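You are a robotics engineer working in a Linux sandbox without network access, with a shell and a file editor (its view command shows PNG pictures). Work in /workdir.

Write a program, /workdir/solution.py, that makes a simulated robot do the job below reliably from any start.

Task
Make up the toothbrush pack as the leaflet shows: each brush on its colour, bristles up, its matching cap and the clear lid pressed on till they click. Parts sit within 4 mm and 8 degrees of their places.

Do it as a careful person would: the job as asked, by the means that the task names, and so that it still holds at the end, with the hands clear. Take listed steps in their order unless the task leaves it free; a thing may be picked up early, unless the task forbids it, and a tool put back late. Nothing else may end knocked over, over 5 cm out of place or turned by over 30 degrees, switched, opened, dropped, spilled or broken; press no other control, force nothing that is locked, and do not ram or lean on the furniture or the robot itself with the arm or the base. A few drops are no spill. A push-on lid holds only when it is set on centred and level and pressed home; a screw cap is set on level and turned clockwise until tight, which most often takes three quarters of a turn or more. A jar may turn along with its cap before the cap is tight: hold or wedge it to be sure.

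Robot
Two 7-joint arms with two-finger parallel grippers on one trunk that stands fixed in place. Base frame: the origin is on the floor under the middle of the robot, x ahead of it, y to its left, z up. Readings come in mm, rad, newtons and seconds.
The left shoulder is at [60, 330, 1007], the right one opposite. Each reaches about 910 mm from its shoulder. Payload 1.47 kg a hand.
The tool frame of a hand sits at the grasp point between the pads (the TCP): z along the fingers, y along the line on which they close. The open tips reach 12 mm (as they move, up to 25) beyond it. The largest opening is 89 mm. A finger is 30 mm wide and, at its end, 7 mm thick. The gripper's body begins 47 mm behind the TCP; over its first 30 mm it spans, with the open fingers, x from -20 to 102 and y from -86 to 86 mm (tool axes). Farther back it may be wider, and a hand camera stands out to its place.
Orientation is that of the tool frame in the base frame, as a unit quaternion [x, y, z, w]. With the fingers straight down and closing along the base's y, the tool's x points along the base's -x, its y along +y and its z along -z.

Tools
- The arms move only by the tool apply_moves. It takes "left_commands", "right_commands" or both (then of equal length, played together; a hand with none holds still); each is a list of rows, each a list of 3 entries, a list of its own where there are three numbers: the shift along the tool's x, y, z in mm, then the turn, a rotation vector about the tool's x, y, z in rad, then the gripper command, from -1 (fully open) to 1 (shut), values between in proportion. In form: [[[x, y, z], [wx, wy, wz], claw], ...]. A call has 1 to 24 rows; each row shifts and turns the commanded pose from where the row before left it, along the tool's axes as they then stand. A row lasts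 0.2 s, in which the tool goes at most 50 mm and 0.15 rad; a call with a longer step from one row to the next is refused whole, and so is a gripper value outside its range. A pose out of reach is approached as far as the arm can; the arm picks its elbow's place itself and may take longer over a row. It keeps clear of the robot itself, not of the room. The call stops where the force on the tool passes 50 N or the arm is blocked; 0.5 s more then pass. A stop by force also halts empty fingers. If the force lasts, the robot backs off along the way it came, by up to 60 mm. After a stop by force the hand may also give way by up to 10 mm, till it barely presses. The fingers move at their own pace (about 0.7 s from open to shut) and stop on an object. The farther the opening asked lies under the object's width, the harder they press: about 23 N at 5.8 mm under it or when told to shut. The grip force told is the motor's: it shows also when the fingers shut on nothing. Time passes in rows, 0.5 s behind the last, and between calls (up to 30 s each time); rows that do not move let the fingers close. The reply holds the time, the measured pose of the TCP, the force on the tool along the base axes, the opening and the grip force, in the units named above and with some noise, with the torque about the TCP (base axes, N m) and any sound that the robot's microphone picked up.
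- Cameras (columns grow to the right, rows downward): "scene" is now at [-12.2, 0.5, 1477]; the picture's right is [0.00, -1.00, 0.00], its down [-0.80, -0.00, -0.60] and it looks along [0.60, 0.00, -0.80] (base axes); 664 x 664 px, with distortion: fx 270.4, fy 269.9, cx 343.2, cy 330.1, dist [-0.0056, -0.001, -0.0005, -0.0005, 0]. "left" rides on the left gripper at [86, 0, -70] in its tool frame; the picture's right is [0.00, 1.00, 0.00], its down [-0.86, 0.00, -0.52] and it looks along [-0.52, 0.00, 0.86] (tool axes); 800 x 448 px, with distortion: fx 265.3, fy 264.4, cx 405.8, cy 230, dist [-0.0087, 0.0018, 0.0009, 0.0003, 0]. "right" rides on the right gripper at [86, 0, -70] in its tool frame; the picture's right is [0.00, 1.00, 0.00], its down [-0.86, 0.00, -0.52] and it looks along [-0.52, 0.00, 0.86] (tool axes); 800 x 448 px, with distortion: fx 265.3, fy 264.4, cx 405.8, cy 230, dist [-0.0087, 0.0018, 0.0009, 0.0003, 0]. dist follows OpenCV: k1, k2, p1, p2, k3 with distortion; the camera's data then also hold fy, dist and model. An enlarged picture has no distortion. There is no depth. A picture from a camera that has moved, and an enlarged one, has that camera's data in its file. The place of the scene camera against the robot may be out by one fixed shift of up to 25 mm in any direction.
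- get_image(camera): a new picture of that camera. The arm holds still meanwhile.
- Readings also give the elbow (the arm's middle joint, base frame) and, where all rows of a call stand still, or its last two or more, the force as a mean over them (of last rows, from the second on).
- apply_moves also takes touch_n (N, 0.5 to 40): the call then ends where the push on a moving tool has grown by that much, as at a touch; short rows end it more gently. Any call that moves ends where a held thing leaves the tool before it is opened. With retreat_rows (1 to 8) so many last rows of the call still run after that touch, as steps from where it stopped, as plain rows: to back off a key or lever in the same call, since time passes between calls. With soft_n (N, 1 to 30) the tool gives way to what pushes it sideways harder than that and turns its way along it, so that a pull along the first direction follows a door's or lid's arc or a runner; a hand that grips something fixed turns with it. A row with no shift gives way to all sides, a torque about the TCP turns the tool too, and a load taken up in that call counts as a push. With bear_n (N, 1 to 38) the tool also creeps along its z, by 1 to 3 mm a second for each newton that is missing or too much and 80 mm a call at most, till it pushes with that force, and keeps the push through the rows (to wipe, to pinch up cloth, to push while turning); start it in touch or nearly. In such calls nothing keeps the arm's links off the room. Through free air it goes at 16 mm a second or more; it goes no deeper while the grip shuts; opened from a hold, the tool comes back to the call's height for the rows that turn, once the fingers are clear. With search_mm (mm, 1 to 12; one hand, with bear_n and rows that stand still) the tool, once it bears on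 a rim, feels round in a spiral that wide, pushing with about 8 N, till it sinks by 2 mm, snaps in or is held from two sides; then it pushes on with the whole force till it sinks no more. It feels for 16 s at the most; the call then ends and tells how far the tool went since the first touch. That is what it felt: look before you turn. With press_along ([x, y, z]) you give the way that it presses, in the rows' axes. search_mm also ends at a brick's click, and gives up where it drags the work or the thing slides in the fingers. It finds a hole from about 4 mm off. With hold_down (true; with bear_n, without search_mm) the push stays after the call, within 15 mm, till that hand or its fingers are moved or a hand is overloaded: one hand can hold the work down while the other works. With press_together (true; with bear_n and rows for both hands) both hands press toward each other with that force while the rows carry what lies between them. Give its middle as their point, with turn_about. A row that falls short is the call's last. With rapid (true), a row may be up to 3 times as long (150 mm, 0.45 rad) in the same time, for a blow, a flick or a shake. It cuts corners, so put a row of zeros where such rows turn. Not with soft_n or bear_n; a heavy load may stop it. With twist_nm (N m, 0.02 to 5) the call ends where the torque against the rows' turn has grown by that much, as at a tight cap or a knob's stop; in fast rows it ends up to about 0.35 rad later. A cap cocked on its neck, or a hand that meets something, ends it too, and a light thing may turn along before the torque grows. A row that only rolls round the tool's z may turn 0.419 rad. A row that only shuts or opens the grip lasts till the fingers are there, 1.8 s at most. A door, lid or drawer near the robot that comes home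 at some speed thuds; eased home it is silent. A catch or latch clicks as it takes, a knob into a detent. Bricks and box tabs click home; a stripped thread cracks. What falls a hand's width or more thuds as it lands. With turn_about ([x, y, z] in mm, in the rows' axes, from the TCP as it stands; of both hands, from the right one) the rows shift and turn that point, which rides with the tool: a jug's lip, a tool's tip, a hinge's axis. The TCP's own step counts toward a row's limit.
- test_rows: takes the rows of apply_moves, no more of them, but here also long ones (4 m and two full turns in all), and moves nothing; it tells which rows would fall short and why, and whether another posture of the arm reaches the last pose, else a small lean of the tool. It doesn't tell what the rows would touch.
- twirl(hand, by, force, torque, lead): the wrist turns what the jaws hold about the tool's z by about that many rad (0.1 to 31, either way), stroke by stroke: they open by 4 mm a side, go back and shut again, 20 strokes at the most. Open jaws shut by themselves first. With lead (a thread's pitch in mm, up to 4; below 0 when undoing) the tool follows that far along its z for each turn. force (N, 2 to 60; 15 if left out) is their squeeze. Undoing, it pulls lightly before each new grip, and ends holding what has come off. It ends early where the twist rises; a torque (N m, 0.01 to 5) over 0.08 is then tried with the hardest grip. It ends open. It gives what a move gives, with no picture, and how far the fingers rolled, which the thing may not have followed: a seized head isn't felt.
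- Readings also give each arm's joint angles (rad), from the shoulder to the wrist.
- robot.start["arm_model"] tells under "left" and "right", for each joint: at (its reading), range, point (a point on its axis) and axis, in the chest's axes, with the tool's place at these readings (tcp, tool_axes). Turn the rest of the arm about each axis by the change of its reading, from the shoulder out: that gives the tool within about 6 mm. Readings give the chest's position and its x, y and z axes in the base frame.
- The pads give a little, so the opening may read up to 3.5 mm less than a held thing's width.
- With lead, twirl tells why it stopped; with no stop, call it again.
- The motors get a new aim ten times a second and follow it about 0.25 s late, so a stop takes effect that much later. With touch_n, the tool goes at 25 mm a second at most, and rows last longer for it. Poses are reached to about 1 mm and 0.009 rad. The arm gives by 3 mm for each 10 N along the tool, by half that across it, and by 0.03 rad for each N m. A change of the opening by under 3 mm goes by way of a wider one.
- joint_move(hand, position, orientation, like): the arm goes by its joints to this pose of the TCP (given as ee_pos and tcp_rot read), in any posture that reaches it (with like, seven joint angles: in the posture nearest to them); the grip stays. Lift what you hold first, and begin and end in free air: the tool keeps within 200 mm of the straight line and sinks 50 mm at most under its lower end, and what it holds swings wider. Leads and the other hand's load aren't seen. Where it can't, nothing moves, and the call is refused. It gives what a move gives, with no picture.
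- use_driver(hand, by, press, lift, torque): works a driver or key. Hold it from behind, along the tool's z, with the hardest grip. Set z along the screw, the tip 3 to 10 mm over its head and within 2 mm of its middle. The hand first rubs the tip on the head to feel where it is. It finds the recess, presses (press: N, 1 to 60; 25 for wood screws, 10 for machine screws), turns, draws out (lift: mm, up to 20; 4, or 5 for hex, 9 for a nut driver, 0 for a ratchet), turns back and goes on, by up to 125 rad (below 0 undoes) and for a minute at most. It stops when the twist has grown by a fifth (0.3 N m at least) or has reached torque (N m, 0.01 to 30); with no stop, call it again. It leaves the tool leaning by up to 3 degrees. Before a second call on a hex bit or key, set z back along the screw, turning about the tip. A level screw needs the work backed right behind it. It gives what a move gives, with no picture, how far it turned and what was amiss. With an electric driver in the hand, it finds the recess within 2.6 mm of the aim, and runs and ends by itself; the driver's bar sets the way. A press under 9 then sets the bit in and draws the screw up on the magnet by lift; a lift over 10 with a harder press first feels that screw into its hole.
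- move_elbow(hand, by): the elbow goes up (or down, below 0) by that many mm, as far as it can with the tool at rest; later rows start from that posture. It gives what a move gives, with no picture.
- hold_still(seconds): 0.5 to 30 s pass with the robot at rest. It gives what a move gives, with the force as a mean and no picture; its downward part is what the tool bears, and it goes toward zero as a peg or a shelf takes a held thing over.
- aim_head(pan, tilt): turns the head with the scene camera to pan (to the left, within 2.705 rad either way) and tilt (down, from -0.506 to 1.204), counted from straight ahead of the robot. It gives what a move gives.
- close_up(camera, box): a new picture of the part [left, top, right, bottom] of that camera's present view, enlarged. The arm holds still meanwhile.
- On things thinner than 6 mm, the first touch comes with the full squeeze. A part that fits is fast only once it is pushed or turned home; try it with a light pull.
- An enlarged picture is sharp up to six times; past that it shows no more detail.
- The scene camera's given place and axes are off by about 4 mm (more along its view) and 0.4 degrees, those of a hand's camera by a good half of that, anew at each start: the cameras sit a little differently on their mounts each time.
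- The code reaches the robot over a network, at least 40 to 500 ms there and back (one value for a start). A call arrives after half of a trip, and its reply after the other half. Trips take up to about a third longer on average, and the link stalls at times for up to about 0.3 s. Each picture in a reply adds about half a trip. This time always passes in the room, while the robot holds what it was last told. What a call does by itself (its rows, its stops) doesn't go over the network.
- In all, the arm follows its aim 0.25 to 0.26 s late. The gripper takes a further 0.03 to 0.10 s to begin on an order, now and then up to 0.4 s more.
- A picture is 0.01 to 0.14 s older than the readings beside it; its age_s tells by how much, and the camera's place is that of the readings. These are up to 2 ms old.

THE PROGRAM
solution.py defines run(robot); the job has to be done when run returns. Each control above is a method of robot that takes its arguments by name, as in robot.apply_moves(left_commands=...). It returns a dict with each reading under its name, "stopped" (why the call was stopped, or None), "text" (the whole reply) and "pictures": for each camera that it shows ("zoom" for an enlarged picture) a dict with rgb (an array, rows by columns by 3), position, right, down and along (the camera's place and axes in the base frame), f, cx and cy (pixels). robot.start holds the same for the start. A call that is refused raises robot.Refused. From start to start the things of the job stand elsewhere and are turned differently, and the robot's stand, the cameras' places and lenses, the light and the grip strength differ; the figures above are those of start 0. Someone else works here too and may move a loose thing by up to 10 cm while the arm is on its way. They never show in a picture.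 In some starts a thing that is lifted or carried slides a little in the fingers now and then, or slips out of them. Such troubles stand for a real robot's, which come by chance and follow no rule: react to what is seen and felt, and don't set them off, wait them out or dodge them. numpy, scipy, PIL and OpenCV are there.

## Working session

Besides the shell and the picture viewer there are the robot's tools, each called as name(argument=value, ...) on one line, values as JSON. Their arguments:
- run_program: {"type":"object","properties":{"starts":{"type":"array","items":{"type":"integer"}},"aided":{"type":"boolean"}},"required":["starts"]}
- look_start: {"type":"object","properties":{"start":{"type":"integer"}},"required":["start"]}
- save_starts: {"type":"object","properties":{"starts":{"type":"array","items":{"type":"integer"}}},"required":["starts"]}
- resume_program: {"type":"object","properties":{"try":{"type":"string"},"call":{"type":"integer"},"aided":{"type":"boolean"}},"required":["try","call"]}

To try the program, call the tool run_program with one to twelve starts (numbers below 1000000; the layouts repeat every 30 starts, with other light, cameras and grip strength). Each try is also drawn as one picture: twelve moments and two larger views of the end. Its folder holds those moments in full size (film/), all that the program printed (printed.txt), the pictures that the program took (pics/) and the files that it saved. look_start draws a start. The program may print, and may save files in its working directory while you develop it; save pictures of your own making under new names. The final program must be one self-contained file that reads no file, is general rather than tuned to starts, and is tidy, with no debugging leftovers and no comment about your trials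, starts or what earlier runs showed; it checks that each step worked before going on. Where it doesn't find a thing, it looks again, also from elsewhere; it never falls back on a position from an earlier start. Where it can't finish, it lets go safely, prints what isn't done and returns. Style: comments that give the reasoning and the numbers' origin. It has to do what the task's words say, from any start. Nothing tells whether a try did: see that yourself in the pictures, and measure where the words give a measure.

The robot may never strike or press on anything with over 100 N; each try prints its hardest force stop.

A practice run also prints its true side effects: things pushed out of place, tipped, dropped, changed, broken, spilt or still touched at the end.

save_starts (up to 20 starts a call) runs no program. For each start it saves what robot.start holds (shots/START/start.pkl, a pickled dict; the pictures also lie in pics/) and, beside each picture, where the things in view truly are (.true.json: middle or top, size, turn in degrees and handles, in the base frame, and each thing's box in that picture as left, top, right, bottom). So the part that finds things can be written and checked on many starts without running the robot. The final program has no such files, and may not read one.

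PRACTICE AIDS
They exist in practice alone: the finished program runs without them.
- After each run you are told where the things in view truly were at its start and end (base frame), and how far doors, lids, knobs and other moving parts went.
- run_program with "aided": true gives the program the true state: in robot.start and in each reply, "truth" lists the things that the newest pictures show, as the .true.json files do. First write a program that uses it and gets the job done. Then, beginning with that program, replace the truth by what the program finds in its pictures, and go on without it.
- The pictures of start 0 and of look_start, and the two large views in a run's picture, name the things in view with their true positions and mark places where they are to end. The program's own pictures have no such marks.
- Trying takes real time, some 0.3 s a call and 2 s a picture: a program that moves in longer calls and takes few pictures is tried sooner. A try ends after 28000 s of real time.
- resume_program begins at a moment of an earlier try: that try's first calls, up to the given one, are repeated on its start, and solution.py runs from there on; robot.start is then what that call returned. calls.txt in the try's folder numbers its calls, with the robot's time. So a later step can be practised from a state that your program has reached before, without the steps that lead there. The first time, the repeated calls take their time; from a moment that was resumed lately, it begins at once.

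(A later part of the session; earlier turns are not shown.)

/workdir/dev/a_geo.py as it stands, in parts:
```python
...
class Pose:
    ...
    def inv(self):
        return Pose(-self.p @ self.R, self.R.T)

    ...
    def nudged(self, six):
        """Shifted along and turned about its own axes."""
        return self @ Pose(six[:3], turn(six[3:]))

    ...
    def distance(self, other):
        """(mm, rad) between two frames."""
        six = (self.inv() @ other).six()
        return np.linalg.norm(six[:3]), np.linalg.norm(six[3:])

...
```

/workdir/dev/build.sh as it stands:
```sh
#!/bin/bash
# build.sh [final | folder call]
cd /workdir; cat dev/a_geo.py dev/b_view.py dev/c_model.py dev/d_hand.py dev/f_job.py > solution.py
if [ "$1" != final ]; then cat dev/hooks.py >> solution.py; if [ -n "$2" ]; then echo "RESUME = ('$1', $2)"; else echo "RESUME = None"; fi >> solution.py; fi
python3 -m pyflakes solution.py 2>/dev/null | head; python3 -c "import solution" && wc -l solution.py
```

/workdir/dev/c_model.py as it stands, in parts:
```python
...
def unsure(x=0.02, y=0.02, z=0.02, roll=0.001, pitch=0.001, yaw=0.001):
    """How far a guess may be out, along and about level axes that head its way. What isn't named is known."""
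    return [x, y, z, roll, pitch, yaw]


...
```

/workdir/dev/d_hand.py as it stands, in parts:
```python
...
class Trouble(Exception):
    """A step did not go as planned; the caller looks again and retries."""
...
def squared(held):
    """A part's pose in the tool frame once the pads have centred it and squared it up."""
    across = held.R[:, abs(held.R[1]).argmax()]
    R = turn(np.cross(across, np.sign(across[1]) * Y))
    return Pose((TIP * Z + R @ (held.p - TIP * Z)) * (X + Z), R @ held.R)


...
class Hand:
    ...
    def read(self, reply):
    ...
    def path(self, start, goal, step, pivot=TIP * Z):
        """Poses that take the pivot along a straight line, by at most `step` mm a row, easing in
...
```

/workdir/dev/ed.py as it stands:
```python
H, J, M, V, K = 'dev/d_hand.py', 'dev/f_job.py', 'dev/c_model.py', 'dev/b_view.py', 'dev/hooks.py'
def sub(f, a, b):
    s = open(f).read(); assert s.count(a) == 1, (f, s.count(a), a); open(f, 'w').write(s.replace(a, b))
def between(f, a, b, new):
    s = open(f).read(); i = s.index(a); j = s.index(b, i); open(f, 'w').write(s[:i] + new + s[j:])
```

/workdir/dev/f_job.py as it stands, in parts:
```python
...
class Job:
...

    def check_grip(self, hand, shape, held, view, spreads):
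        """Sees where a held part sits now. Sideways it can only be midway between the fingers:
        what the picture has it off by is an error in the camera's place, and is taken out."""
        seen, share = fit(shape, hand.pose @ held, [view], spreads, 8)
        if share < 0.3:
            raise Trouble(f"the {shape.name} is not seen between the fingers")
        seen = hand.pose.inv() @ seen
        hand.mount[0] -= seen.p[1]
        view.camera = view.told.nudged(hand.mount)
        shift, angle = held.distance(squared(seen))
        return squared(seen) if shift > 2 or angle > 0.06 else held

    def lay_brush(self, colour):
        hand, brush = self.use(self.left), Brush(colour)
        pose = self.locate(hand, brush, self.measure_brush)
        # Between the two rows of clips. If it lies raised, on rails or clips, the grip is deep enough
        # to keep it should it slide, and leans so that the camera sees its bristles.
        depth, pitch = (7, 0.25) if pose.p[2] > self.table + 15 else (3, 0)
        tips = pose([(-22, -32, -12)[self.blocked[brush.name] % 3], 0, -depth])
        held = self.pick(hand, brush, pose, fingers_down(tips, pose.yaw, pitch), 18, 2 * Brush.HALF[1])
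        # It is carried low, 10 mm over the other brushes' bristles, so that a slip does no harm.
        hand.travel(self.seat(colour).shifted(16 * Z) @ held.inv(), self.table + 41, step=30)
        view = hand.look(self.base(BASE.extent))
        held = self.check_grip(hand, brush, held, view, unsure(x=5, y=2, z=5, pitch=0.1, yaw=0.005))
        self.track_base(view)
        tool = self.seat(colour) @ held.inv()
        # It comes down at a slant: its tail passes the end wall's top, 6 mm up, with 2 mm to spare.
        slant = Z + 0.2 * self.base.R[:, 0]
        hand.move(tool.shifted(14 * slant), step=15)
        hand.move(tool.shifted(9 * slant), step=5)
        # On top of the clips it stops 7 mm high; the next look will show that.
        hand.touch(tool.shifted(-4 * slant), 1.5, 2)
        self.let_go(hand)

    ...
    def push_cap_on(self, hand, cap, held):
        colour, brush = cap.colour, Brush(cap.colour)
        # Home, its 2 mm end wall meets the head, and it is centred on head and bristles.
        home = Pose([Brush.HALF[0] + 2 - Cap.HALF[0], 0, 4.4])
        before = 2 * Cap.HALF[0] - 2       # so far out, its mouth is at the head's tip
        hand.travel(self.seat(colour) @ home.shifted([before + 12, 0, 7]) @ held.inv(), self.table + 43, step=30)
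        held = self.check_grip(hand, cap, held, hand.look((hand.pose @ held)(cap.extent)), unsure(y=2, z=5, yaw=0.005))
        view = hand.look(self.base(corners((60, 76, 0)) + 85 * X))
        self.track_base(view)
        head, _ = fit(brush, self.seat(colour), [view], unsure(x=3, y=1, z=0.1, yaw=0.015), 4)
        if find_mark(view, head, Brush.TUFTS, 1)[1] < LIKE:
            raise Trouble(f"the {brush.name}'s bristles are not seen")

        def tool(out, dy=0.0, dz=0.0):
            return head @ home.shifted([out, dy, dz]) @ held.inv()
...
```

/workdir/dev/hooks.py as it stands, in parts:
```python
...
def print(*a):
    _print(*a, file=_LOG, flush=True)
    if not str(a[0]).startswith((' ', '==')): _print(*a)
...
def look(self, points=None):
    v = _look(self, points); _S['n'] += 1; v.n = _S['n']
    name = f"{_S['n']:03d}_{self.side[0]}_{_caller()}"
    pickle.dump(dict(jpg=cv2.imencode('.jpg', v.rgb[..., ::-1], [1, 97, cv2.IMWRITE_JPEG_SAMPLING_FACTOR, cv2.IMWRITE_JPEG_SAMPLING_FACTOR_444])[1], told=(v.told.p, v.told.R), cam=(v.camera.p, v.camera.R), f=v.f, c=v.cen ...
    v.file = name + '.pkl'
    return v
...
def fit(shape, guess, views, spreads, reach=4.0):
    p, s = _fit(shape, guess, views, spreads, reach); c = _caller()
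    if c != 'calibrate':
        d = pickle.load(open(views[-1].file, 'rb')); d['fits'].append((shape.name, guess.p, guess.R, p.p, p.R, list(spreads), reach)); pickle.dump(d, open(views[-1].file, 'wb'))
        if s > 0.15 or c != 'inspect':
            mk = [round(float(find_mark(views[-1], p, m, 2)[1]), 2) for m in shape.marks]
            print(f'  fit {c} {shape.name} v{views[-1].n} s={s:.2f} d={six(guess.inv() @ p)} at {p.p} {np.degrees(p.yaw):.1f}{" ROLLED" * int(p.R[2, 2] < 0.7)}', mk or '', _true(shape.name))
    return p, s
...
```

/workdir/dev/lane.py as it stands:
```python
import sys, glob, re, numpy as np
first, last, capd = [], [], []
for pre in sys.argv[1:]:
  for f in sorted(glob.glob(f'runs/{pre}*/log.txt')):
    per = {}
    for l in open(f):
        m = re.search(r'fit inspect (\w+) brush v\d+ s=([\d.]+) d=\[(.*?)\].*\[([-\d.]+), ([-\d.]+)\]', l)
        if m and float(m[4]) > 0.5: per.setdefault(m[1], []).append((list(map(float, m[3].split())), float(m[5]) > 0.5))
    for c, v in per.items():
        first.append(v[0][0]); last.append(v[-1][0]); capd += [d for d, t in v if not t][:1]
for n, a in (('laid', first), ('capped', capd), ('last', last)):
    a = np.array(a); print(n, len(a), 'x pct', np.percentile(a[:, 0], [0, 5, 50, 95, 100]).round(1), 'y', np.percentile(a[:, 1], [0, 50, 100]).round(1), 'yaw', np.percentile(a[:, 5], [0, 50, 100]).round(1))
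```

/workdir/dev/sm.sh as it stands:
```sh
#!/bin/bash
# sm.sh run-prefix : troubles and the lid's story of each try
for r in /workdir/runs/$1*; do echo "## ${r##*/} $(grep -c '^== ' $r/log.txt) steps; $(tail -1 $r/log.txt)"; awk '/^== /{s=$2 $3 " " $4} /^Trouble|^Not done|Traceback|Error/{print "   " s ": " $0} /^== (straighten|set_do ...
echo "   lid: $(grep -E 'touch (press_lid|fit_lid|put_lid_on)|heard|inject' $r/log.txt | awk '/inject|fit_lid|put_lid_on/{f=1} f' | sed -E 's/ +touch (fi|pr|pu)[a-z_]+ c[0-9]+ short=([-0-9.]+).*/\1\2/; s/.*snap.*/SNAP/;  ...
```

```bash
cd /workdir && python3 - <<'EOF'
import sys
sys.path.insert(0,'dev')
from ed import *
between(J, "    def check_grip(self", "    def lay_brush(self", '''    def check_grip(self, hand, shape, held, view):
        """Sees how far a held part has slid down; under 2 mm is the measurement's noise. Sideways it can only be
        midway between the fingers: what the picture has it off by is the camera's error, and is taken out."""
        seen, share = fit(shape, hand.pose @ held, [view], unsure(y=2, z=5, yaw=0.005), 8)
        if share < 0.3:
            raise Trouble(f"the {shape.name} is not seen between the fingers")
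        seen = hand.pose.inv() @ seen
        hand.mount[0] -= seen.p[1]
        view.camera = view.told.nudged(hand.mount)
        return squared(seen) if held.distance(squared(seen))[0] > 2 else held

''')
sub(J, "self.check_grip(hand, brush, held, view, unsure(x=5, y=2, z=5, pitch=0.1, yaw=0.005))", "self.check_grip(hand, brush, held, view)")
sub(J, "hand.look((hand.pose @ held)(cap.extent)), unsure(y=2, z=5, yaw=0.005))", "hand.look((hand.pose @ held)(cap.extent)))")
EOF
dev/build.sh; python3 - <<'EOF'
import glob,re
# the lid's landings: pushes needed and the errors of the arm at touch down
for f in sorted(glob.glob('/workdir/runs/0[45][149]*/log.txt')):
    L=open(f).read().splitlines()
    t=[l for l in L if 'touch put_lid_on' in l]; p=[l for l in L if 'touch press_lid' in l]
    if len(t)>1 and len(p)>1:
        print(f[14:26], re.search(r'short=.*?\]',t[1])[0].ljust(52), [re.search(r'short=([-\d.]+)',x)[1] for x in p[1::3]])
EOF
```

```text
1490 solution.py
049_start100 short=7.1 err=[ 1.  -0.1 -7.   0.3 -0.3 -0.2]        ['0.3']
049_start101 short=7.4 err=[ 0.2  0.6 -7.4  0.2  0.   0.2]        ['2.4', '1.4', '0.4']
049_start102 short=3.4 err=[ 1.2  0.  -3.2  0.2 -0.1  0.3]        ['-0.8']
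049_start103 short=8.4 err=[ 0.1  0.  -8.4 -0.1  0.2 -0.1]        ['2.1', '1.9', '1.7', '0.4']
049_start92/ short=6.7 err=[-0.2 -0.6 -6.7  0.2 -0.   0.1]        ['2.5', '0.1']
049_start93/ short=3.1 err=[ 0.8 -0.4 -3.1  0.   0.2  0.1]        ['-0.1']
049_start94/ short=6.5 err=[ 0.6 -0.4 -6.5  0.4 -0.   0.3]        ['0.2']
049_start95/ short=7.9 err=[ 0.   1.  -7.8  0.1  0.3  0.1]        ['1.7', '1.3', '1.7', '0.1']
049_start96/ short=7.4 err=[ 0.   0.  -7.4  0.3  0.1 -0.1]        ['2.1', '0.1']
049_start97/ short=2.0 err=[ 0.7  0.  -2.1 -0.   0.1 -0.3]        ['0.5']
049_start98/ short=2.5 err=[ 1.  -0.2 -2.4  0.1  0.   0.3]        ['-0.1']
049_start99/ short=2.3 err=[-0.   0.1 -2.3  0.1 -0.1 -0.2]        ['0.1']
051_start104 short=2.3 err=[ 0.6 -0.2 -2.3 -0.2  0.  -0.2]        ['0.5']
051_start105 short=6.4 err=[ 2.3  0.3 -6.1 -0.5  0.2  0.2]        ['2.3', '1.4', '0.2']
051_start106 short=7.7 err=[-0.6 -0.2 -7.7 -0.  -0.2 -0.3]        ['2.2', '-0.0']
051_start107 short=7.6 err=[ 0.5 -0.3 -7.6  0.1  0.1  0.2]        ['2.1', '2.4', '2.4', '-0.4']
051_start108 short=2.6 err=[ 0.7 -1.5 -2.6 -0.3 -0.2  0.1]        ['-0.2']
051_start109 short=7.3 err=[-0.1  1.3 -7.3 -0.2  0.1 -0.2]        ['2.3', '2.2', '-0.3']
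051_start110 short=7.4 err=[-0.6  1.5 -7.4 -0.5  0.   0.2]        ['2.6', '1.4', '1.3', '0.8', '1.4', '-0.5', '-0.3', '-0.7', '14.8']
051_start111 short=3.3 err=[ 0.1  0.1 -3.3  0.   0.2  0.1]        ['-0.6']
051_start112 short=8.5 err=[ 0.8  0.9 -8.5 -0.2 -0.   0. ]        ['2.0', '2.2', '2.4', '0.2']
051_start113 short=7.1 err=[ 0.4 -0.5 -7.1 -0.1 -0.1  0.2]        ['1.9', '1.9', '2.0', '1.7', '0.7']
051_start114 short=12.3 err=[ -0.2  -0.4 -12.3   0.3  -0.    0.1] ['2.5', '0.4']
051_start115 short=6.9 err=[ 1.4  0.2 -6.9 -0.2  0.2 -0.1]        ['2.3', '2.3', '2.4', '0.2']
```

run_program(starts=[116,117,118,119,120,121,122,123,124,125,126,127])

```text
start 116: the program ran to its end; ended at 697 s after 303 calls; force stops 0; side effects: none; picture: runs/052_start116/film.png
truly, at the start (base frame, mm): toothbrush pack base middle [638.0, 90.0, 750.0], turned 112.0 degrees; blue toothbrush middle [725.0, 375.0, 763.0], turned 167.0 degrees; pink toothbrush middle [628.0, 398.0, 763.0], turned 167.0 degrees; green toothbrush middle [774.0, 364.0, 763.0], turned 167.0 degrees; orange toothbrush middle [677.0, 386.0, 763.0], turned 167.0 degrees; blue brush cap middle [658.0, -117.0, 754.0], turned 180.0 degrees; pink brush cap middle [758.0, -117.0, 754.0], turned 180.0 degrees; green brush cap middle [608.0, -117.0, 754.0], turned 180.0 degrees; orange brush cap middle [708.0, -117.0, 754.0], turned 180.0 degrees; pack lid middle [683.0, -234.0, 769.0], turned 0.0 degrees; toothbrush tray middle [701.0, 379.0, 747.0], turned -103.0 degrees
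truly, at the end (base frame, mm): toothbrush pack base middle [648.0, 89.0, 750.0], turned -90.0 degrees; blue toothbrush middle [601.0, 89.0, 762.0], turned 179.0 degrees; pink toothbrush middle [632.0, 90.0, 762.0], turned -180.0 degrees; green toothbrush middle [663.0, 89.0, 762.0], turned -180.0 degrees; orange toothbrush middle [694.0, 90.0, 762.0], turned -180.0 degrees; blue brush cap middle [600.0, 11.0, 756.0], turned 179.0 degrees; pink brush cap middle [632.0, 12.0, 756.0], turned -180.0 degrees; green brush cap middle [663.0, 11.0, 756.0], turned -180.0 degrees; orange brush cap middle [694.0, 12.0, 756.0], turned -180.0 degrees; pack lid middle [648.0, 89.0, 769.0], turned 90.0 degrees; toothbrush tray middle [701.0, 379.0, 747.0], turned -103.0 degrees; cap tray middle [683.0, -197.0, 747.0], turned -90.0 degrees
The pack is made up.
calls 303 pictures 53 clock 696.6 real 714

start 117: the program ran to its end; ended at 777 s after 322 calls; force stops 0; side effects: none; picture: runs/052_start117/film.png
truly, at the start (base frame, mm): toothbrush pack base middle [690.0, -21.0, 750.0], turned 33.0 degrees; blue toothbrush middle [705.0, 278.0, 763.0], turned 170.0 degrees; pink toothbrush middle [607.0, 295.0, 763.0], turned 170.0 degrees; green toothbrush middle [754.0, 270.0, 763.0], turned 170.0 degrees; orange toothbrush middle [656.0, 287.0, 763.0], turned 170.0 degrees; blue brush cap middle [658.0, -217.0, 754.0], turned 180.0 degrees; pink brush cap middle [758.0, -217.0, 754.0], turned 180.0 degrees; green brush cap middle [608.0, -217.0, 754.0], turned 180.0 degrees; orange brush cap middle [708.0, -217.0, 754.0], turned 180.0 degrees; pack lid middle [683.0, -334.0, 769.0], turned 0.0 degrees; toothbrush tray middle [680.0, 281.0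, 747.0], turned -100.0 degrees
truly, at the end (base frame, mm): toothbrush pack base middle [645.0, -11.0, 750.0], turned -90.0 degrees; blue toothbrush middle [599.0, -10.0, 762.0], turned -180.0 degrees; pink toothbrush middle [630.0, -10.0, 762.0], turned -180.0 degrees; green toothbrush middle [660.0, -10.0, 762.0], turned -180.0 degrees; orange toothbrush middle [691.0, -10.0, 762.0], turned -180.0 degrees; blue brush cap middle [599.0, -88.0, 756.0], turned -180.0 degrees; pink brush cap middle [630.0, -88.0, 756.0], turned -180.0 degrees; green brush cap middle [661.0, -88.0, 756.0], turned -180.0 degrees; orange brush cap middle [692.0, -87.0, 756.0], turned -180.0 degrees; pack lid middle [645.0, -11.0, 769.0], turned 90.0 degrees; cap tray middle [683.0, -297.0, 747.0], turned -90.0 degrees; toothbrush tray middle [680.0, 281.0, 747.0], turned -100.0 degrees
Trouble: the base's rim is not between the fingers
The pack is made up.
calls 322 pictures 56 clock 776.5 real 753

start 118: the program ran to its end; ended at 784 s after 340 calls; force stops 0; side effects: none; picture: runs/052_start118/film.png
truly, at the start (base frame, mm): toothbrush pack base middle [646.0, -88.0, 750.0], turned -162.0 degrees; blue toothbrush middle [718.0, 200.0, 763.0], turned 169.0 degrees; pink toothbrush middle [620.0, 219.0, 763.0], turned 169.0 degrees; green toothbrush middle [767.0, 191.0, 763.0], turned 169.0 degrees; orange toothbrush middle [669.0, 209.0, 763.0], turned 169.0 degrees; blue brush cap middle [659.0, -349.0, 754.0], turned -165.0 degrees; pink brush cap middle [755.0, -322.0, 754.0], turned -165.0 degrees; green brush cap middle [611.0, -362.0, 754.0], turned -165.0 degrees; orange brush cap middle [707.0, -336.0, 754.0], turned -165.0 degrees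; pack lid middle [714.0, -455.0, 769.0], turned 15.0 degrees; blue tray middle [763.0, 683.0, 755.0], turned -90.0 degrees; cap tray middle [704.0, -419.0, 747.0], turned -75.0 degrees
truly, at the end (base frame, mm): toothbrush pack base middle [601.0, -105.0, 750.0], turned -90.0 degrees; blue toothbrush middle [555.0, -105.0, 762.0], turned 180.0 degrees; pink toothbrush middle [586.0, -105.0, 762.0], turned 180.0 degrees; green toothbrush middle [616.0, -105.0, 762.0], turned 180.0 degrees; orange toothbrush middle [647.0, -105.0, 762.0], turned 180.0 degrees; blue brush cap middle [555.0, -183.0, 756.0], turned 180.0 degrees; pink brush cap middle [585.0, -182.0, 756.0], turned 180.0 degrees; green brush cap middle [616.0, -183.0, 756.0], turned 180.0 degrees; orange brush cap middle [647.0, -182.0, 756.0], turned 180.0 degrees; pack lid middle [601.0, -105.0, 769.0], turned 90.0 degrees; cap tray middle [704.0, -419.0, 747.0], turned -75.0 degrees; toothbrush tray middle [693.0, 203.0, 747.0], turned -101.0 degrees
Trouble: a finger landed on something at the blue cap
The pack is made up.
calls 340 pictures 60 clock 783.5 real 754

start 119: the program ran to its end; ended at 702 s after 295 calls; force stops 0; side effects: none; picture: runs/052_start119/film.png
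truly, at the start (base frame, mm): toothbrush pack base middle [742.0, -13.0, 750.0], turned 107.0 degrees; blue toothbrush middle [726.0, 258.0, 763.0], turned -176.0 degrees; pink toothbrush middle [626.0, 251.0, 763.0], turned -176.0 degrees; green toothbrush middle [776.0, 262.0, 763.0], turned -176.0 degrees; orange toothbrush middle [676.0, 255.0, 763.0], turned -176.0 degrees; blue brush cap middle [658.0, -217.0, 754.0], turned 180.0 degrees; pink brush cap middle [758.0, -217.0, 754.0], turned 180.0 degrees; green brush cap middle [608.0, -217.0, 754.0], turned 180.0 degrees; orange brush cap middle [708.0, -217.0, 754.0], turned 180.0 degrees; pack lid middle [683.0, -334.0, 769.0], turned 0.0 degrees; cap tray middle [683.0, -297.0, 747.0], turned -90.0 degrees
truly, at the end (base frame, mm): toothbrush pack base middle [642.0, -19.0, 750.0], turned -91.0 degrees; blue toothbrush middle [595.0, -18.0, 762.0], turned 179.0 degrees; pink toothbrush middle [626.0, -18.0, 762.0], turned 179.0 degrees; green toothbrush middle [657.0, -18.0, 762.0], turned 179.0 degrees; orange toothbrush middle [688.0, -18.0, 762.0], turned 179.0 degrees; blue brush cap middle [594.0, -96.0, 756.0], turned 179.0 degrees; pink brush cap middle [625.0, -96.0, 756.0], turned 179.0 degrees; green brush cap middle [656.0, -96.0, 756.0], turned 179.0 degrees; orange brush cap middle [687.0, -96.0, 756.0], turned 179.0 degrees; pack lid middle [642.0, -19.0, 771.0], turned 89.0 degrees; cap tray middle [683.0, -297.0, 747.0], turned -90.0 degrees; toothbrush tray middle [701.0, 255.0, 747.0], turned -86.0 degrees
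The pack is made up.
calls 295 pictures 53 clock 701.6 real 713

start 120: the program ran to its end; ended at 618 s after 285 calls; force stops 0; side effects: none; picture: runs/052_start120/film.png
truly, at the start (base frame, mm): toothbrush pack base middle [698.0, 48.0, 750.0], turned -177.0 degrees; blue toothbrush middle [706.0, 277.0, 763.0], turned -177.0 degrees; pink toothbrush middle [606.0, 271.0, 763.0], turned -177.0 degrees; green toothbrush middle [755.0, 280.0, 763.0], turned -177.0 degrees; orange toothbrush middle [656.0, 274.0, 763.0], turned -177.0 degrees; blue brush cap middle [658.0, -217.0, 754.0], turned 180.0 degrees; pink brush cap middle [758.0, -217.0, 754.0], turned 180.0 degrees; green brush cap middle [608.0, -217.0, 754.0], turned 180.0 degrees; orange brush cap middle [708.0, -217.0, 754.0], turned 180.0 degrees; pack lid middle [683.0, -334.0, 769.0], turned 0.0 degrees; cap tray middle [683.0, -297.0, 747.0], turned -90.0 degrees
truly, at the end (base frame, mm): toothbrush pack base middle [647.0, -8.0, 750.0], turned -90.0 degrees; blue toothbrush middle [600.0, -7.0, 762.0], turned 179.0 degrees; pink toothbrush middle [631.0, -8.0, 762.0], turned 180.0 degrees; green toothbrush middle [662.0, -8.0, 762.0], turned 180.0 degrees; orange toothbrush middle [693.0, -7.0, 762.0], turned 180.0 degrees; blue brush cap middle [599.0, -85.0, 756.0], turned 179.0 degrees; pink brush cap middle [631.0, -86.0, 756.0], turned 180.0 degrees; green brush cap middle [662.0, -85.0, 756.0], turned 180.0 degrees; orange brush cap middle [692.0, -85.0, 756.0], turned 180.0 degrees; pack lid middle [647.0, -8.0, 769.0], turned 90.0 degrees; cap tray middle [683.0, -297.0, 747.0], turned -90.0 degrees; toothbrush tray middle [681.0, 274.0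, 747.0], turned -87.0 degrees
The pack is made up.
calls 285 pictures 53 clock 617.9 real 660

start 121: the program ran to its end; ended at 729 s after 314 calls; force stops 0; side effects: none; picture: runs/052_start121/film.png
truly, at the start (base frame, mm): toothbrush pack base middle [604.0, -10.0, 750.0], turned 177.0 degrees; blue toothbrush middle [712.0, 347.0, 763.0], turned 180.0 degrees; pink toothbrush middle [612.0, 348.0, 763.0], turned 180.0 degrees; green toothbrush middle [762.0, 347.0, 763.0], turned 180.0 degrees; orange toothbrush middle [662.0, 348.0, 763.0], turned 180.0 degrees; blue brush cap middle [658.0, -167.0, 754.0], turned 180.0 degrees; pink brush cap middle [758.0, -167.0, 754.0], turned 180.0 degrees; green brush cap middle [608.0, -167.0, 754.0], turned 180.0 degrees; orange brush cap middle [708.0, -167.0, 754.0], turned 180.0 degrees; pack lid middle [683.0, -284.0, 769.0], turned 0.0 degrees
truly, at the end (base frame, mm): toothbrush pack base middle [647.0, 51.0, 750.0], turned -90.0 degrees; blue toothbrush middle [601.0, 52.0, 762.0], turned 180.0 degrees; pink toothbrush middle [631.0, 52.0, 762.0], turned 180.0 degrees; green toothbrush middle [662.0, 52.0, 762.0], turned 180.0 degrees; orange toothbrush middle [693.0, 53.0, 762.0], turned 180.0 degrees; blue brush cap middle [600.0, -25.0, 756.0], turned 180.0 degrees; pink brush cap middle [631.0, -26.0, 756.0], turned 180.0 degrees; green brush cap middle [662.0, -26.0, 756.0], turned 180.0 degrees; orange brush cap middle [693.0, -25.0, 756.0], turned 180.0 degrees; pack lid middle [647.0, 51.0, 769.0], turned 90.0 degrees; toothbrush tray middle [687.0, 346.0, 747.0], turned -90.0 degrees; cap tray middle [683.0, -247.0, 747.0], turned -90.0 degrees
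Trouble: the base's rim is not between the fingers
The pack is made up.
calls 314 pictures 56 clock 729.1 real 739

start 122: the program ran to its end; ended at 769 s after 333 calls; force stops 0; side effects: none; picture: runs/052_start122/film.png
truly, at the start (base frame, mm): toothbrush pack base middle [646.0, -26.0, 750.0], turned -87.0 degrees; blue toothbrush middle [750.0, 290.0, 763.0], turned 178.0 degrees; pink toothbrush middle [650.0, 294.0, 763.0], turned 178.0 degrees; green toothbrush middle [800.0, 287.0, 763.0], turned 178.0 degrees; orange toothbrush middle [700.0, 292.0, 763.0], turned 178.0 degrees; blue brush cap middle [708.0, -217.0, 754.0], turned 180.0 degrees; pink brush cap middle [808.0, -217.0, 754.0], turned 180.0 degrees; green brush cap middle [658.0, -217.0, 754.0], turned 180.0 degrees; orange brush cap middle [758.0, -217.0, 754.0], turned 180.0 degrees; pack lid middle [733.0, -334.0, 769.0], turned 0.0 degrees; toothbrush tray middle [725.0, 289.0, 747.0], turned -92.0 degrees; cap tray middle [733.0, -297.0, 747.0], turned -90.0 degrees
truly, at the end (base frame, mm): toothbrush pack base middle [650.0, -1.0, 750.0], turned -91.0 degrees; blue toothbrush middle [603.0, -1.0, 762.0], turned 180.0 degrees; pink toothbrush middle [635.0, 0.0, 762.0], turned 179.0 degrees; green toothbrush middle [666.0, 0.0, 762.0], turned 179.0 degrees; orange toothbrush middle [696.0, 0.0, 762.0], turned 179.0 degrees; blue brush cap middle [603.0, -79.0, 756.0], turned 180.0 degrees; pink brush cap middle [634.0, -78.0, 757.0], turned 180.0 degrees; green brush cap middle [664.0, -78.0, 756.0], turned 179.0 degrees; orange brush cap middle [695.0, -78.0, 756.0], turned 179.0 degrees; pack lid middle [650.0, -1.0, 769.0], turned 89.0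 degrees; toothbrush tray middle [725.0, 289.0, 747.0], turned -92.0 degrees; cap tray middle [733.0, -297.0, 747.0], turned -90.0 degrees
Trouble: the fingers shut to 0.0 mm at the pink cap
The pack is made up.
calls 333 pictures 59 clock 768.6 real 754

start 123: the program ran to its end; ended at 678 s after 300 calls; force stops 0; side effects: none; picture: runs/052_start123/film.png
truly, at the start (base frame, mm): toothbrush pack base middle [664.0, 38.0, 750.0], turned 78.0 degrees; blue toothbrush middle [715.0, 349.0, 763.0], turned -172.0 degrees; pink toothbrush middle [616.0, 336.0, 763.0], turned -172.0 degrees; green toothbrush middle [765.0, 356.0, 763.0], turned -172.0 degrees; orange toothbrush middle [665.0, 342.0, 763.0], turned -172.0 degrees; blue brush cap middle [658.0, -167.0, 754.0], turned 180.0 degrees; pink brush cap middle [758.0, -167.0, 754.0], turned 180.0 degrees; green brush cap middle [608.0, -167.0, 754.0], turned 180.0 degrees; orange brush cap middle [708.0, -167.0, 754.0], turned 180.0 degrees; pack lid middle [683.0, -284.0, 769.0], turned 0.0 degrees; toothbrush tray middle [690.0, 344.0, 747.0], turned -82.0 degrees
truly, at the end (base frame, mm): toothbrush pack base middle [655.0, 52.0, 750.0], turned -90.0 degrees; blue toothbrush middle [608.0, 52.0, 762.0], turned -180.0 degrees; pink toothbrush middle [639.0, 52.0, 762.0], turned -180.0 degrees; green toothbrush middle [670.0, 51.0, 762.0], turned -180.0 degrees; orange toothbrush middle [701.0, 52.0, 762.0], turned -180.0 degrees; blue brush cap middle [608.0, -26.0, 756.0], turned -180.0 degrees; pink brush cap middle [639.0, -26.0, 756.0], turned -180.0 degrees; green brush cap middle [670.0, -26.0, 756.0], turned -180.0 degrees; orange brush cap middle [701.0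, -26.0, 756.0], turned -180.0 degrees; pack lid middle [655.0, 52.0, 769.0], turned 90.0 degrees; toothbrush tray middle [690.0, 344.0, 747.0], turned -82.0 degrees; cap tray middle [683.0, -247.0, 747.0], turned -90.0 degrees
The pack is made up.
calls 300 pictures 54 clock 677.8 real 686

start 124: the program ran to its end; ended at 839 s after 318 calls; force stops 0; side effects: none; picture: runs/052_start124/film.png
truly, at the start (base frame, mm): toothbrush pack base middle [664.0, -76.0, 750.0], turned 77.0 degrees; blue toothbrush middle [748.0, 229.0, 763.0], turned 175.0 degrees; pink toothbrush middle [648.0, 237.0, 763.0], turned 175.0 degrees; green toothbrush middle [798.0, 225.0, 763.0], turned 175.0 degrees; orange toothbrush middle [698.0, 233.0, 763.0], turned 175.0 degrees; blue brush cap middle [708.0, -267.0, 754.0], turned 180.0 degrees; pink brush cap middle [808.0, -267.0, 754.0], turned 180.0 degrees; green brush cap middle [658.0, -267.0, 754.0], turned 180.0 degrees; orange brush cap middle [758.0, -267.0, 754.0], turned 180.0 degrees; pack lid middle [733.0, -384.0, 769.0], turned 0.0 degrees
truly, at the end (base frame, mm): toothbrush pack base middle [619.0, -60.0, 750.0], turned -90.0 degrees; blue toothbrush middle [573.0, -59.0, 762.0], turned 180.0 degrees; pink toothbrush middle [604.0, -59.0, 762.0], turned 179.0 degrees; green toothbrush middle [635.0, -59.0, 762.0], turned 180.0 degrees; orange toothbrush middle [666.0, -59.0, 762.0], turned 180.0 degrees; blue brush cap middle [572.0, -137.0, 756.0], turned 180.0 degrees; pink brush cap middle [602.0, -137.0, 756.0], turned 179.0 degrees; green brush cap middle [634.0, -137.0, 756.0], turned 180.0 degrees; orange brush cap middle [665.0, -137.0, 756.0], turned 180.0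 degrees; pack lid middle [619.0, -60.0, 769.0], turned 90.0 degrees; cap tray middle [733.0, -347.0, 747.0], turned -90.0 degrees; toothbrush tray middle [723.0, 229.0, 747.0], turned -95.0 degrees
The pack is made up.
calls 318 pictures 60 clock 838.9 real 758

start 125: the program ran to its end; ended at 734 s after 323 calls; force stops 0; side effects: none; picture: runs/052_start125/film.png
truly, at the start (base frame, mm): toothbrush pack base middle [698.0, -107.0, 750.0], turned 171.0 degrees; blue toothbrush middle [749.0, 168.0, 763.0], turned 174.0 degrees; pink toothbrush middle [650.0, 178.0, 763.0], turned 174.0 degrees; green toothbrush middle [799.0, 163.0, 763.0], turned 174.0 degrees; orange toothbrush middle [700.0, 173.0, 763.0], turned 174.0 degrees; blue brush cap middle [709.0, -340.0, 754.0], turned 170.0 degrees; pink brush cap middle [807.0, -358.0, 754.0], turned 170.0 degrees; green brush cap middle [659.0, -331.0, 754.0], turned 170.0 degrees; orange brush cap middle [758.0, -349.0, 754.0], turned 170.0 degrees; pack lid middle [713.0, -460.0, 769.0], turned -10.0 degrees; blue tray middle [813.0, 683.0, 755.0], turned -90.0 degrees
truly, at the end (base frame, mm): toothbrush pack base middle [590.0, -127.0, 750.0], turned -91.0 degrees; blue toothbrush middle [543.0, -126.0, 762.0], turned 179.0 degrees; pink toothbrush middle [574.0, -127.0, 762.0], turned 178.0 degrees; green toothbrush middle [605.0, -127.0, 762.0], turned 179.0 degrees; orange toothbrush middle [636.0, -129.0, 762.0], turned 179.0 degrees; blue brush cap middle [542.0, -204.0, 756.0], turned 179.0 degrees; pink brush cap middle [572.0, -205.0, 756.0], turned 179.0 degrees; green brush cap middle [603.0, -205.0, 756.0], turned 179.0 degrees; orange brush cap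 middle [635.0, -206.0, 756.0], turned 179.0 degrees; pack lid middle [590.0, -127.0, 771.0], turned 89.0 degrees; cap tray middle [719.0, -423.0, 747.0], turned -100.0 degrees; toothbrush tray middle [724.0, 169.0, 747.0], turned -96.0 degrees
Trouble: the base's rim is not between the fingers
Trouble: the right hand has lost what it held
The pack is made up.
calls 323 pictures 61 clock 733.5 real 742

start 126: the program ran to its end; ended at 592 s after 276 calls; force stops 0; side effects: none; picture: runs/052_start126/film.png
truly, at the start (base frame, mm): toothbrush pack base middle [666.0, -71.0, 750.0], turned -145.0 degrees; blue toothbrush middle [725.0, 227.0, 763.0], turned 173.0 degrees; pink toothbrush middle [626.0, 239.0, 763.0], turned 173.0 degrees; green toothbrush middle [775.0, 222.0, 763.0], turned 173.0 degrees; orange toothbrush middle [675.0, 233.0, 763.0], turned 173.0 degrees; blue brush cap middle [658.0, -267.0, 754.0], turned 180.0 degrees; pink brush cap middle [758.0, -267.0, 754.0], turned 180.0 degrees; green brush cap middle [608.0, -267.0, 754.0], turned 180.0 degrees; orange brush cap middle [708.0, -267.0, 754.0], turned 180.0 degrees; pack lid middle [683.0, -384.0, 769.0], turned 0.0 degrees; toothbrush tray middle [700.0, 229.0, 747.0], turned -97.0 degrees
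truly, at the end (base frame, mm): toothbrush pack base middle [624.0, -53.0, 750.0], turned -89.0 degrees; blue toothbrush middle [577.0, -54.0, 762.0], turned -179.0 degrees; pink toothbrush middle [608.0, -53.0, 762.0], turned -179.0 degrees; green toothbrush middle [639.0, -51.0, 762.0], turned -179.0 degrees; orange toothbrush middle [670.0, -51.0, 762.0], turned -179.0 degrees; blue brush cap middle [579.0, -132.0, 756.0], turned -179.0 degrees; pink brush cap middle [610.0, -131.0, 756.0], turned -179.0 degrees; green brush cap middle [641.0, -129.0, 756.0], turned -179.0 degrees; orange brush cap middle [672.0, -128.0, 756.0], turned -179.0 degrees; pack lid middle [624.0, -53.0, 771.0], turned 92.0 degrees; cap tray middle [683.0, -347.0, 747.0], turned -90.0 degrees; toothbrush tray middle [700.0, 229.0, 747.0], turned -97.0 degrees
The pack is made up.
calls 276 pictures 53 clock 591.7 real 604

start 127: the program ran to its end; ended at 666 s after 284 calls; force stops 0; side effects: none; picture: runs/052_start127/film.png
truly, at the start (base frame, mm): toothbrush pack base middle [625.0, -77.0, 750.0], turned -99.0 degrees; blue toothbrush middle [685.0, 203.0, 763.0], turned 166.0 degrees; pink toothbrush middle [588.0, 227.0, 763.0], turned 166.0 degrees; green toothbrush middle [734.0, 191.0, 763.0], turned 166.0 degrees; orange toothbrush middle [637.0, 215.0, 763.0], turned 166.0 degrees; blue brush cap middle [658.0, -267.0, 754.0], turned 180.0 degrees; pink brush cap middle [758.0, -267.0, 754.0], turned 180.0 degrees; green brush cap middle [608.0, -267.0, 754.0], turned 180.0 degrees; orange brush cap middle [708.0, -267.0, 754.0], turned 180.0 degrees; pack lid middle [683.0, -384.0, 769.0], turned 0.0 degrees; blue tray middle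 [763.0, 733.0, 755.0], turned -90.0 degrees; cap tray middle [683.0, -347.0, 747.0], turned -90.0 degrees
truly, at the end (base frame, mm): toothbrush pack base middle [613.0, -69.0, 750.0], turned -90.0 degrees; blue toothbrush middle [566.0, -69.0, 762.0], turned 180.0 degrees; pink toothbrush middle [597.0, -68.0, 762.0], turned -180.0 degrees; green toothbrush middle [628.0, -69.0, 762.0], turned 180.0 degrees; orange toothbrush middle [659.0, -68.0, 762.0], turned 180.0 degrees; blue brush cap middle [566.0, -147.0, 756.0], turned 180.0 degrees; pink brush cap middle [597.0, -146.0, 756.0], turned -180.0 degrees; green brush cap middle [628.0, -146.0, 756.0], turned 180.0 degrees; orange brush cap middle [659.0, -146.0, 756.0], turned 180.0 degrees; pack lid middle [613.0, -69.0, 769.0], turned 90.0 degrees; cap tray middle [683.0, -347.0, 747.0], turned -90.0 degrees; toothbrush tray middle [660.0, 208.0, 747.0], turned -104.0 degrees
The pack is made up.
calls 284 pictures 53 clock 666.1 real 654
```

```bash
cd /workdir && dev/sm.sh 052 && python3 dev/lane.py 052; grep -h 'touch lay_brush' runs/052*/log.txt | sed -E 's/.*short=([-0-9.]+).*/\1/' | sort -n | tr '\n' ' '; echo; grep 'inspect orange' runs/052_start125/log.txt | cut -c1-130; grep -A12 "== lay_brush .'orange" runs/052_start125/log.txt | cut -c1-150
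```

```text
## 052_start116 15 steps; calls 303 pictures 53 clock 696.6 real 714
   lid: pu-0.6 pu8.1 pr1.9 pr2.3 pr0.3 pr1.3 pr2.3 pr-0.5 pr0.3 pr2.3 pr0.6 pr-0.9 pr-0.3 SNAP pr14.8 
## 052_start117 16 steps; calls 322 pictures 56 clock 776.5 real 753
   slide_base[] c11: Trouble: the base's rim is not between the fingers
   lid: pu0.5 pu7.1 pr0.1 pr1.8 pr-0.3 pr0.5 pr1.8 pr1.0 pr0.1 pr1.7 pr0.5 pr0.9 pr0.4 SNAP pr14.3 
## 052_start118 16 steps; calls 340 pictures 60 clock 783.5 real 754
   fit_cap['blue'] c126: Trouble: a finger landed on something at the blue cap
   lid: pu0.1 pu6.8 pr0.3 pr2.7 pr0.4 pr-0.5 pr2.9 pr-0.0 pr-0.1 pr2.7 pr0.6 pr0.8 pr1.0 pr-0.4 pr-0.8 pr0.0 SNAP pr15.3 
## 052_start119 15 steps; calls 295 pictures 53 clock 701.6 real 713
   lid: pu-0.2 pu7.7 pr0.5 pr2.6 pr-0.8 pr0.4 SNAP pr-0.3 pr16.1 
## 052_start120 15 steps; calls 285 pictures 53 clock 617.9 real 660
   lid: pu0.3 pu7.7 pr-0.1 pr0.9 pr-0.5 pr0.2 pr0.3 SNAP pr14.8 
## 052_start121 16 steps; calls 314 pictures 56 clock 729.1 real 739
   slide_base[] c10: Trouble: the base's rim is not between the fingers
   lid: pu-0.2 pu7.6 pr0.2 pr2.1 pr0.2 pr0.4 pr2.1 pr0.2 pr0.4 pr2.2 pr0.0 pr-0.7 pr0.6 SNAP pr14.6 
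## 052_start122 17 steps; calls 333 pictures 59 clock 768.6 real 754
   fit_cap['pink'] c163: Trouble: the fingers shut to 0.0 mm at the pink cap
   == straighten ['pink'] c256 t=583.2
   lid: pu0.3 pu7.3 pr-0.0 pr2.0 pr0.1 pr-0.7 pr0.2 SNAP pr14.6 
## 052_start123 16 steps; calls 300 pictures 54 clock 677.8 real 686
   == straighten ['blue'] c154 t=338.9
   lid: pu0.9 pu7.4 pr1.7 pr2.4 pr-0.9 pr0.2 pr-0.1 SNAP pr14.6 
## 052_start124 15 steps; calls 318 pictures 60 clock 838.9 real 758
   lid: pu0.3 pu11.6 pr-0.6 pr1.9 pr-0.4 pr-1.0 pr1.3 pr0.6 pr-0.3 pr-0.3 SNAP pr14.3 
## 052_start125 17 steps; calls 323 pictures 61 clock 733.5 real 742
   slide_base[] c10: Trouble: the base's rim is not between the fingers
   fit_lid[] c274: Trouble: the right hand has lost what it held
   lid: pu1.1 pu5.3 pr-0.6 pr2.2 pr0.9 pr0.0 pr-0.3 SNAP pr15.6 
## 052_start126 15 steps; calls 276 pictures 53 clock 591.7 real 604
   lid: pu0.0 pu2.5 pr-0.2 pr0.5 SNAP pr16.1 
## 052_start127 15 steps; calls 284 pictures 53 clock 666.1 real 654
   lid: pu1.1 pu3.4 pr0.1 pr0.7 SNAP pr14.7 
laid 48 x pct [-0.6 -0.5  0.1  1.4  2. ] y [-0.4  0.1  0.5] yaw [-0.3  0.   0.5]
capped 48 x pct [-0.3 -0.3  0.3  1.7  3. ] y [-0.7 -0.3  0.2] yaw [-0.5  0.   0.4]
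last 48 x pct [-0.3 -0.2  0.6  1.8  2.1] y [-0.7 -0.3  0.3] yaw [-1.   0.   0.4]
3.1 3.1 3.2 3.3 3.5 3.5 3.6 3.8 3.8 3.9 3.9 4.0 4.0 4.2 4.2 4.2 4.2 4.3 4.3 4.3 4.4 4.4 4.4 4.4 4.5 4.5 4.5 4.5 4.6 4.6 4.6 4.6 4.6 4.7 4.7 4.9 4.9 5.0 5.0 5.1 5.2 5.3 5.4 5.4 5.5 7.4 7.5 8.1 
  fit inspect orange brush v36 s=0.56 d=[ 1.5 -0.2 -0.  -0.   0.7  0.2] at [ 628.  -127.4  756.9] -90.6 [0.95, 0.9] 
  fit inspect orange brush v41 s=0.58 d=[ 1.4 -0.2 -0.   0.   0.7  0.2] at [ 629.1 -128.3  757. ] -90.6 [0.95, 0.89] 
  fit inspect orange brush v46 s=0.59 d=[ 1.5 -0.2 -0.1  0.   0.2  0. ] at [ 630.7 -128.4  757. ] -90.9 [0.96, 0.89] 
  fit inspect orange brush v51 s=0.59 d=[ 1.4 -0.1 -0.2  0.   0.2  0.1] at [ 632.4 -128.   757.1] -91.0 [0.95, 0.89] 
  fit inspect orange brush v56 s=0.61 d=[ 1.9 -0.2  0.1 -0.   0.5  0.2] at [ 634.2 -128.7  757.5] -91.0 [0.94, 0.16] 
  fit inspect orange brush v58 s=0.61 d=[ 2.1 -0.2  0.2 -0.   0.7  0.2] at [ 634.3 -128.8  757.9] -90.9 [0.93, 0.18] 
  fit inspect orange brush v61 s=0.56 d=[ 2.  -0.1  0.2 -0.   0.4  0.2] at [ 634.2 -128.7  757.8] -91.0 [0.93, 0.17] 
== lay_brush ['orange'] c126 t=285.1
  spot orange brush ['v7'] [([700.0, 175.0], -96, 0.98), ([536.0, -81.0], 90, 0.56)]
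  fit measure_brush orange brush v33 s=0.99 d=[ 1.9 -0.7  0.3 -0.  -0.2 -0.1] at [699.  172.7 759.1] -96.1 [0.97, 0.84] 
  fit measure_brush orange brush v34 s=0.88 d=[-0.2  0.   0.8  0.   0.2  0. ] at [699.1 172.9 759.9] -96.1 [0.96, 0.84] 
  touch pick c132 short=1.0 err=[ 0.6  0.9 -0.9 -0.1  0.1 -0.1] gap=17.8 F=[-0.3, 0.1, -0.3]
  shut pick gap=11.9
  fit check_grip orange brush v35 s=0.63 d=[ 0.   0.1 -0.6  0.  -0.  -0.2] at [ 626.7 -124.6  771.5] -90.9 [0.94, 0.0] 
  fit lay_brush base v35 s=0.73 d=[-0.5  0.5 -0.  -0.  -0.  -0.1] at [ 581.9 -127.3  743.7] -90.4  
  move lay_brush c137 err=[ 0.2  0.6  0.4 -0.4  0.3  0.2] 
  touch lay_brush c138 short=5.5 err=[ 3.2  0.2 -4.5 -0.4  0.2  0.2] gap=11.9 F=[-0.2, -0.1, -0.2]
  fit measure_base base v36 s=0.94 d=[ 0.1 -0.3 -0.1  0.  -0.  -0.3] at [ 581.7 -127.4  743.7] -90.7  
  fit inspect blue brush v36 s=0.57 d=[-0.   0.  -0.1 -0.   0.4 -0.2] at [ 535.2 -124.7  756.9] -91.0 [0.97, 0.91] 
  fit inspect pink brush v36 s=0.63 d=[ 0.1  0.1  0.2 -0.   0.3 -0.4] at [ 566.3 -125.2  757.1] -91.1 [0.97, 0.89] 
```

```bash
cd /workdir && mkdir -p old/c7 && cp dev/[a-f]_*.py old/c7/ && dev/build.sh final && python3 - <<'EOF'
import ast,re,collections
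s=open('solution.py').read(); t=ast.parse(s)
words=collections.Counter(re.findall(r'[A-Za-z_]\w*',re.sub(r'#.*','',s)))
defs=set()
for n in ast.walk(t):
    if isinstance(n,(ast.FunctionDef,ast.ClassDef)): defs.add(n.name)
    if isinstance(n,ast.Name) and isinstance(n.ctx,ast.Store): defs.add(n.id)
    if isinstance(n,ast.Attribute) and isinstance(n.ctx,ast.Store): defs.add(n.attr)
    if isinstance(n,ast.alias): defs.add(n.asname or n.name)
print('used once:',[d for d in defs if words[d]<2])
for f in ast.walk(t):
    if isinstance(f,ast.FunctionDef):
        st={n.id for n in ast.walk(f) if isinstance(n,ast.Name) and isinstance(n.ctx,ast.Store)}|{a.arg for a in f.args.args}
        ld={n.id for n in ast.walk(f) if isinstance(n,ast.Name) and isinstance(n.ctx,ast.Load)}
        u=st-ld-{'_','self'}
        if u: print('unused in',f.name,u)
print('longest',sorted(map(len,s.splitlines()))[-8:])
EOF
grep -n -i -E 'open\(|pickle|truth|print\(|trial|debug|earlier run|start [0-9]|TODO' solution.py; awk 'length>120{print FILENAME":"FNR": "length}' dev/[a-f]_*.py
```

```text
1349 solution.py
used once: ['__matmul__', '__call__']
unused in edges {'eye'}
longest [119, 120, 121, 121, 121, 122, 122, 122]
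1325:            print(f"Trouble: {trouble}")
1349:    print("The pack is made up." if job.closed else "Not done: " + ", ".join(job.missing()))
dev/c_model.py:16: 122
dev/c_model.py:28: 122
dev/f_job.py:99: 122
dev/f_job.py:101: 121
dev/f_job.py:374: 121
dev/f_job.py:455: 121
```

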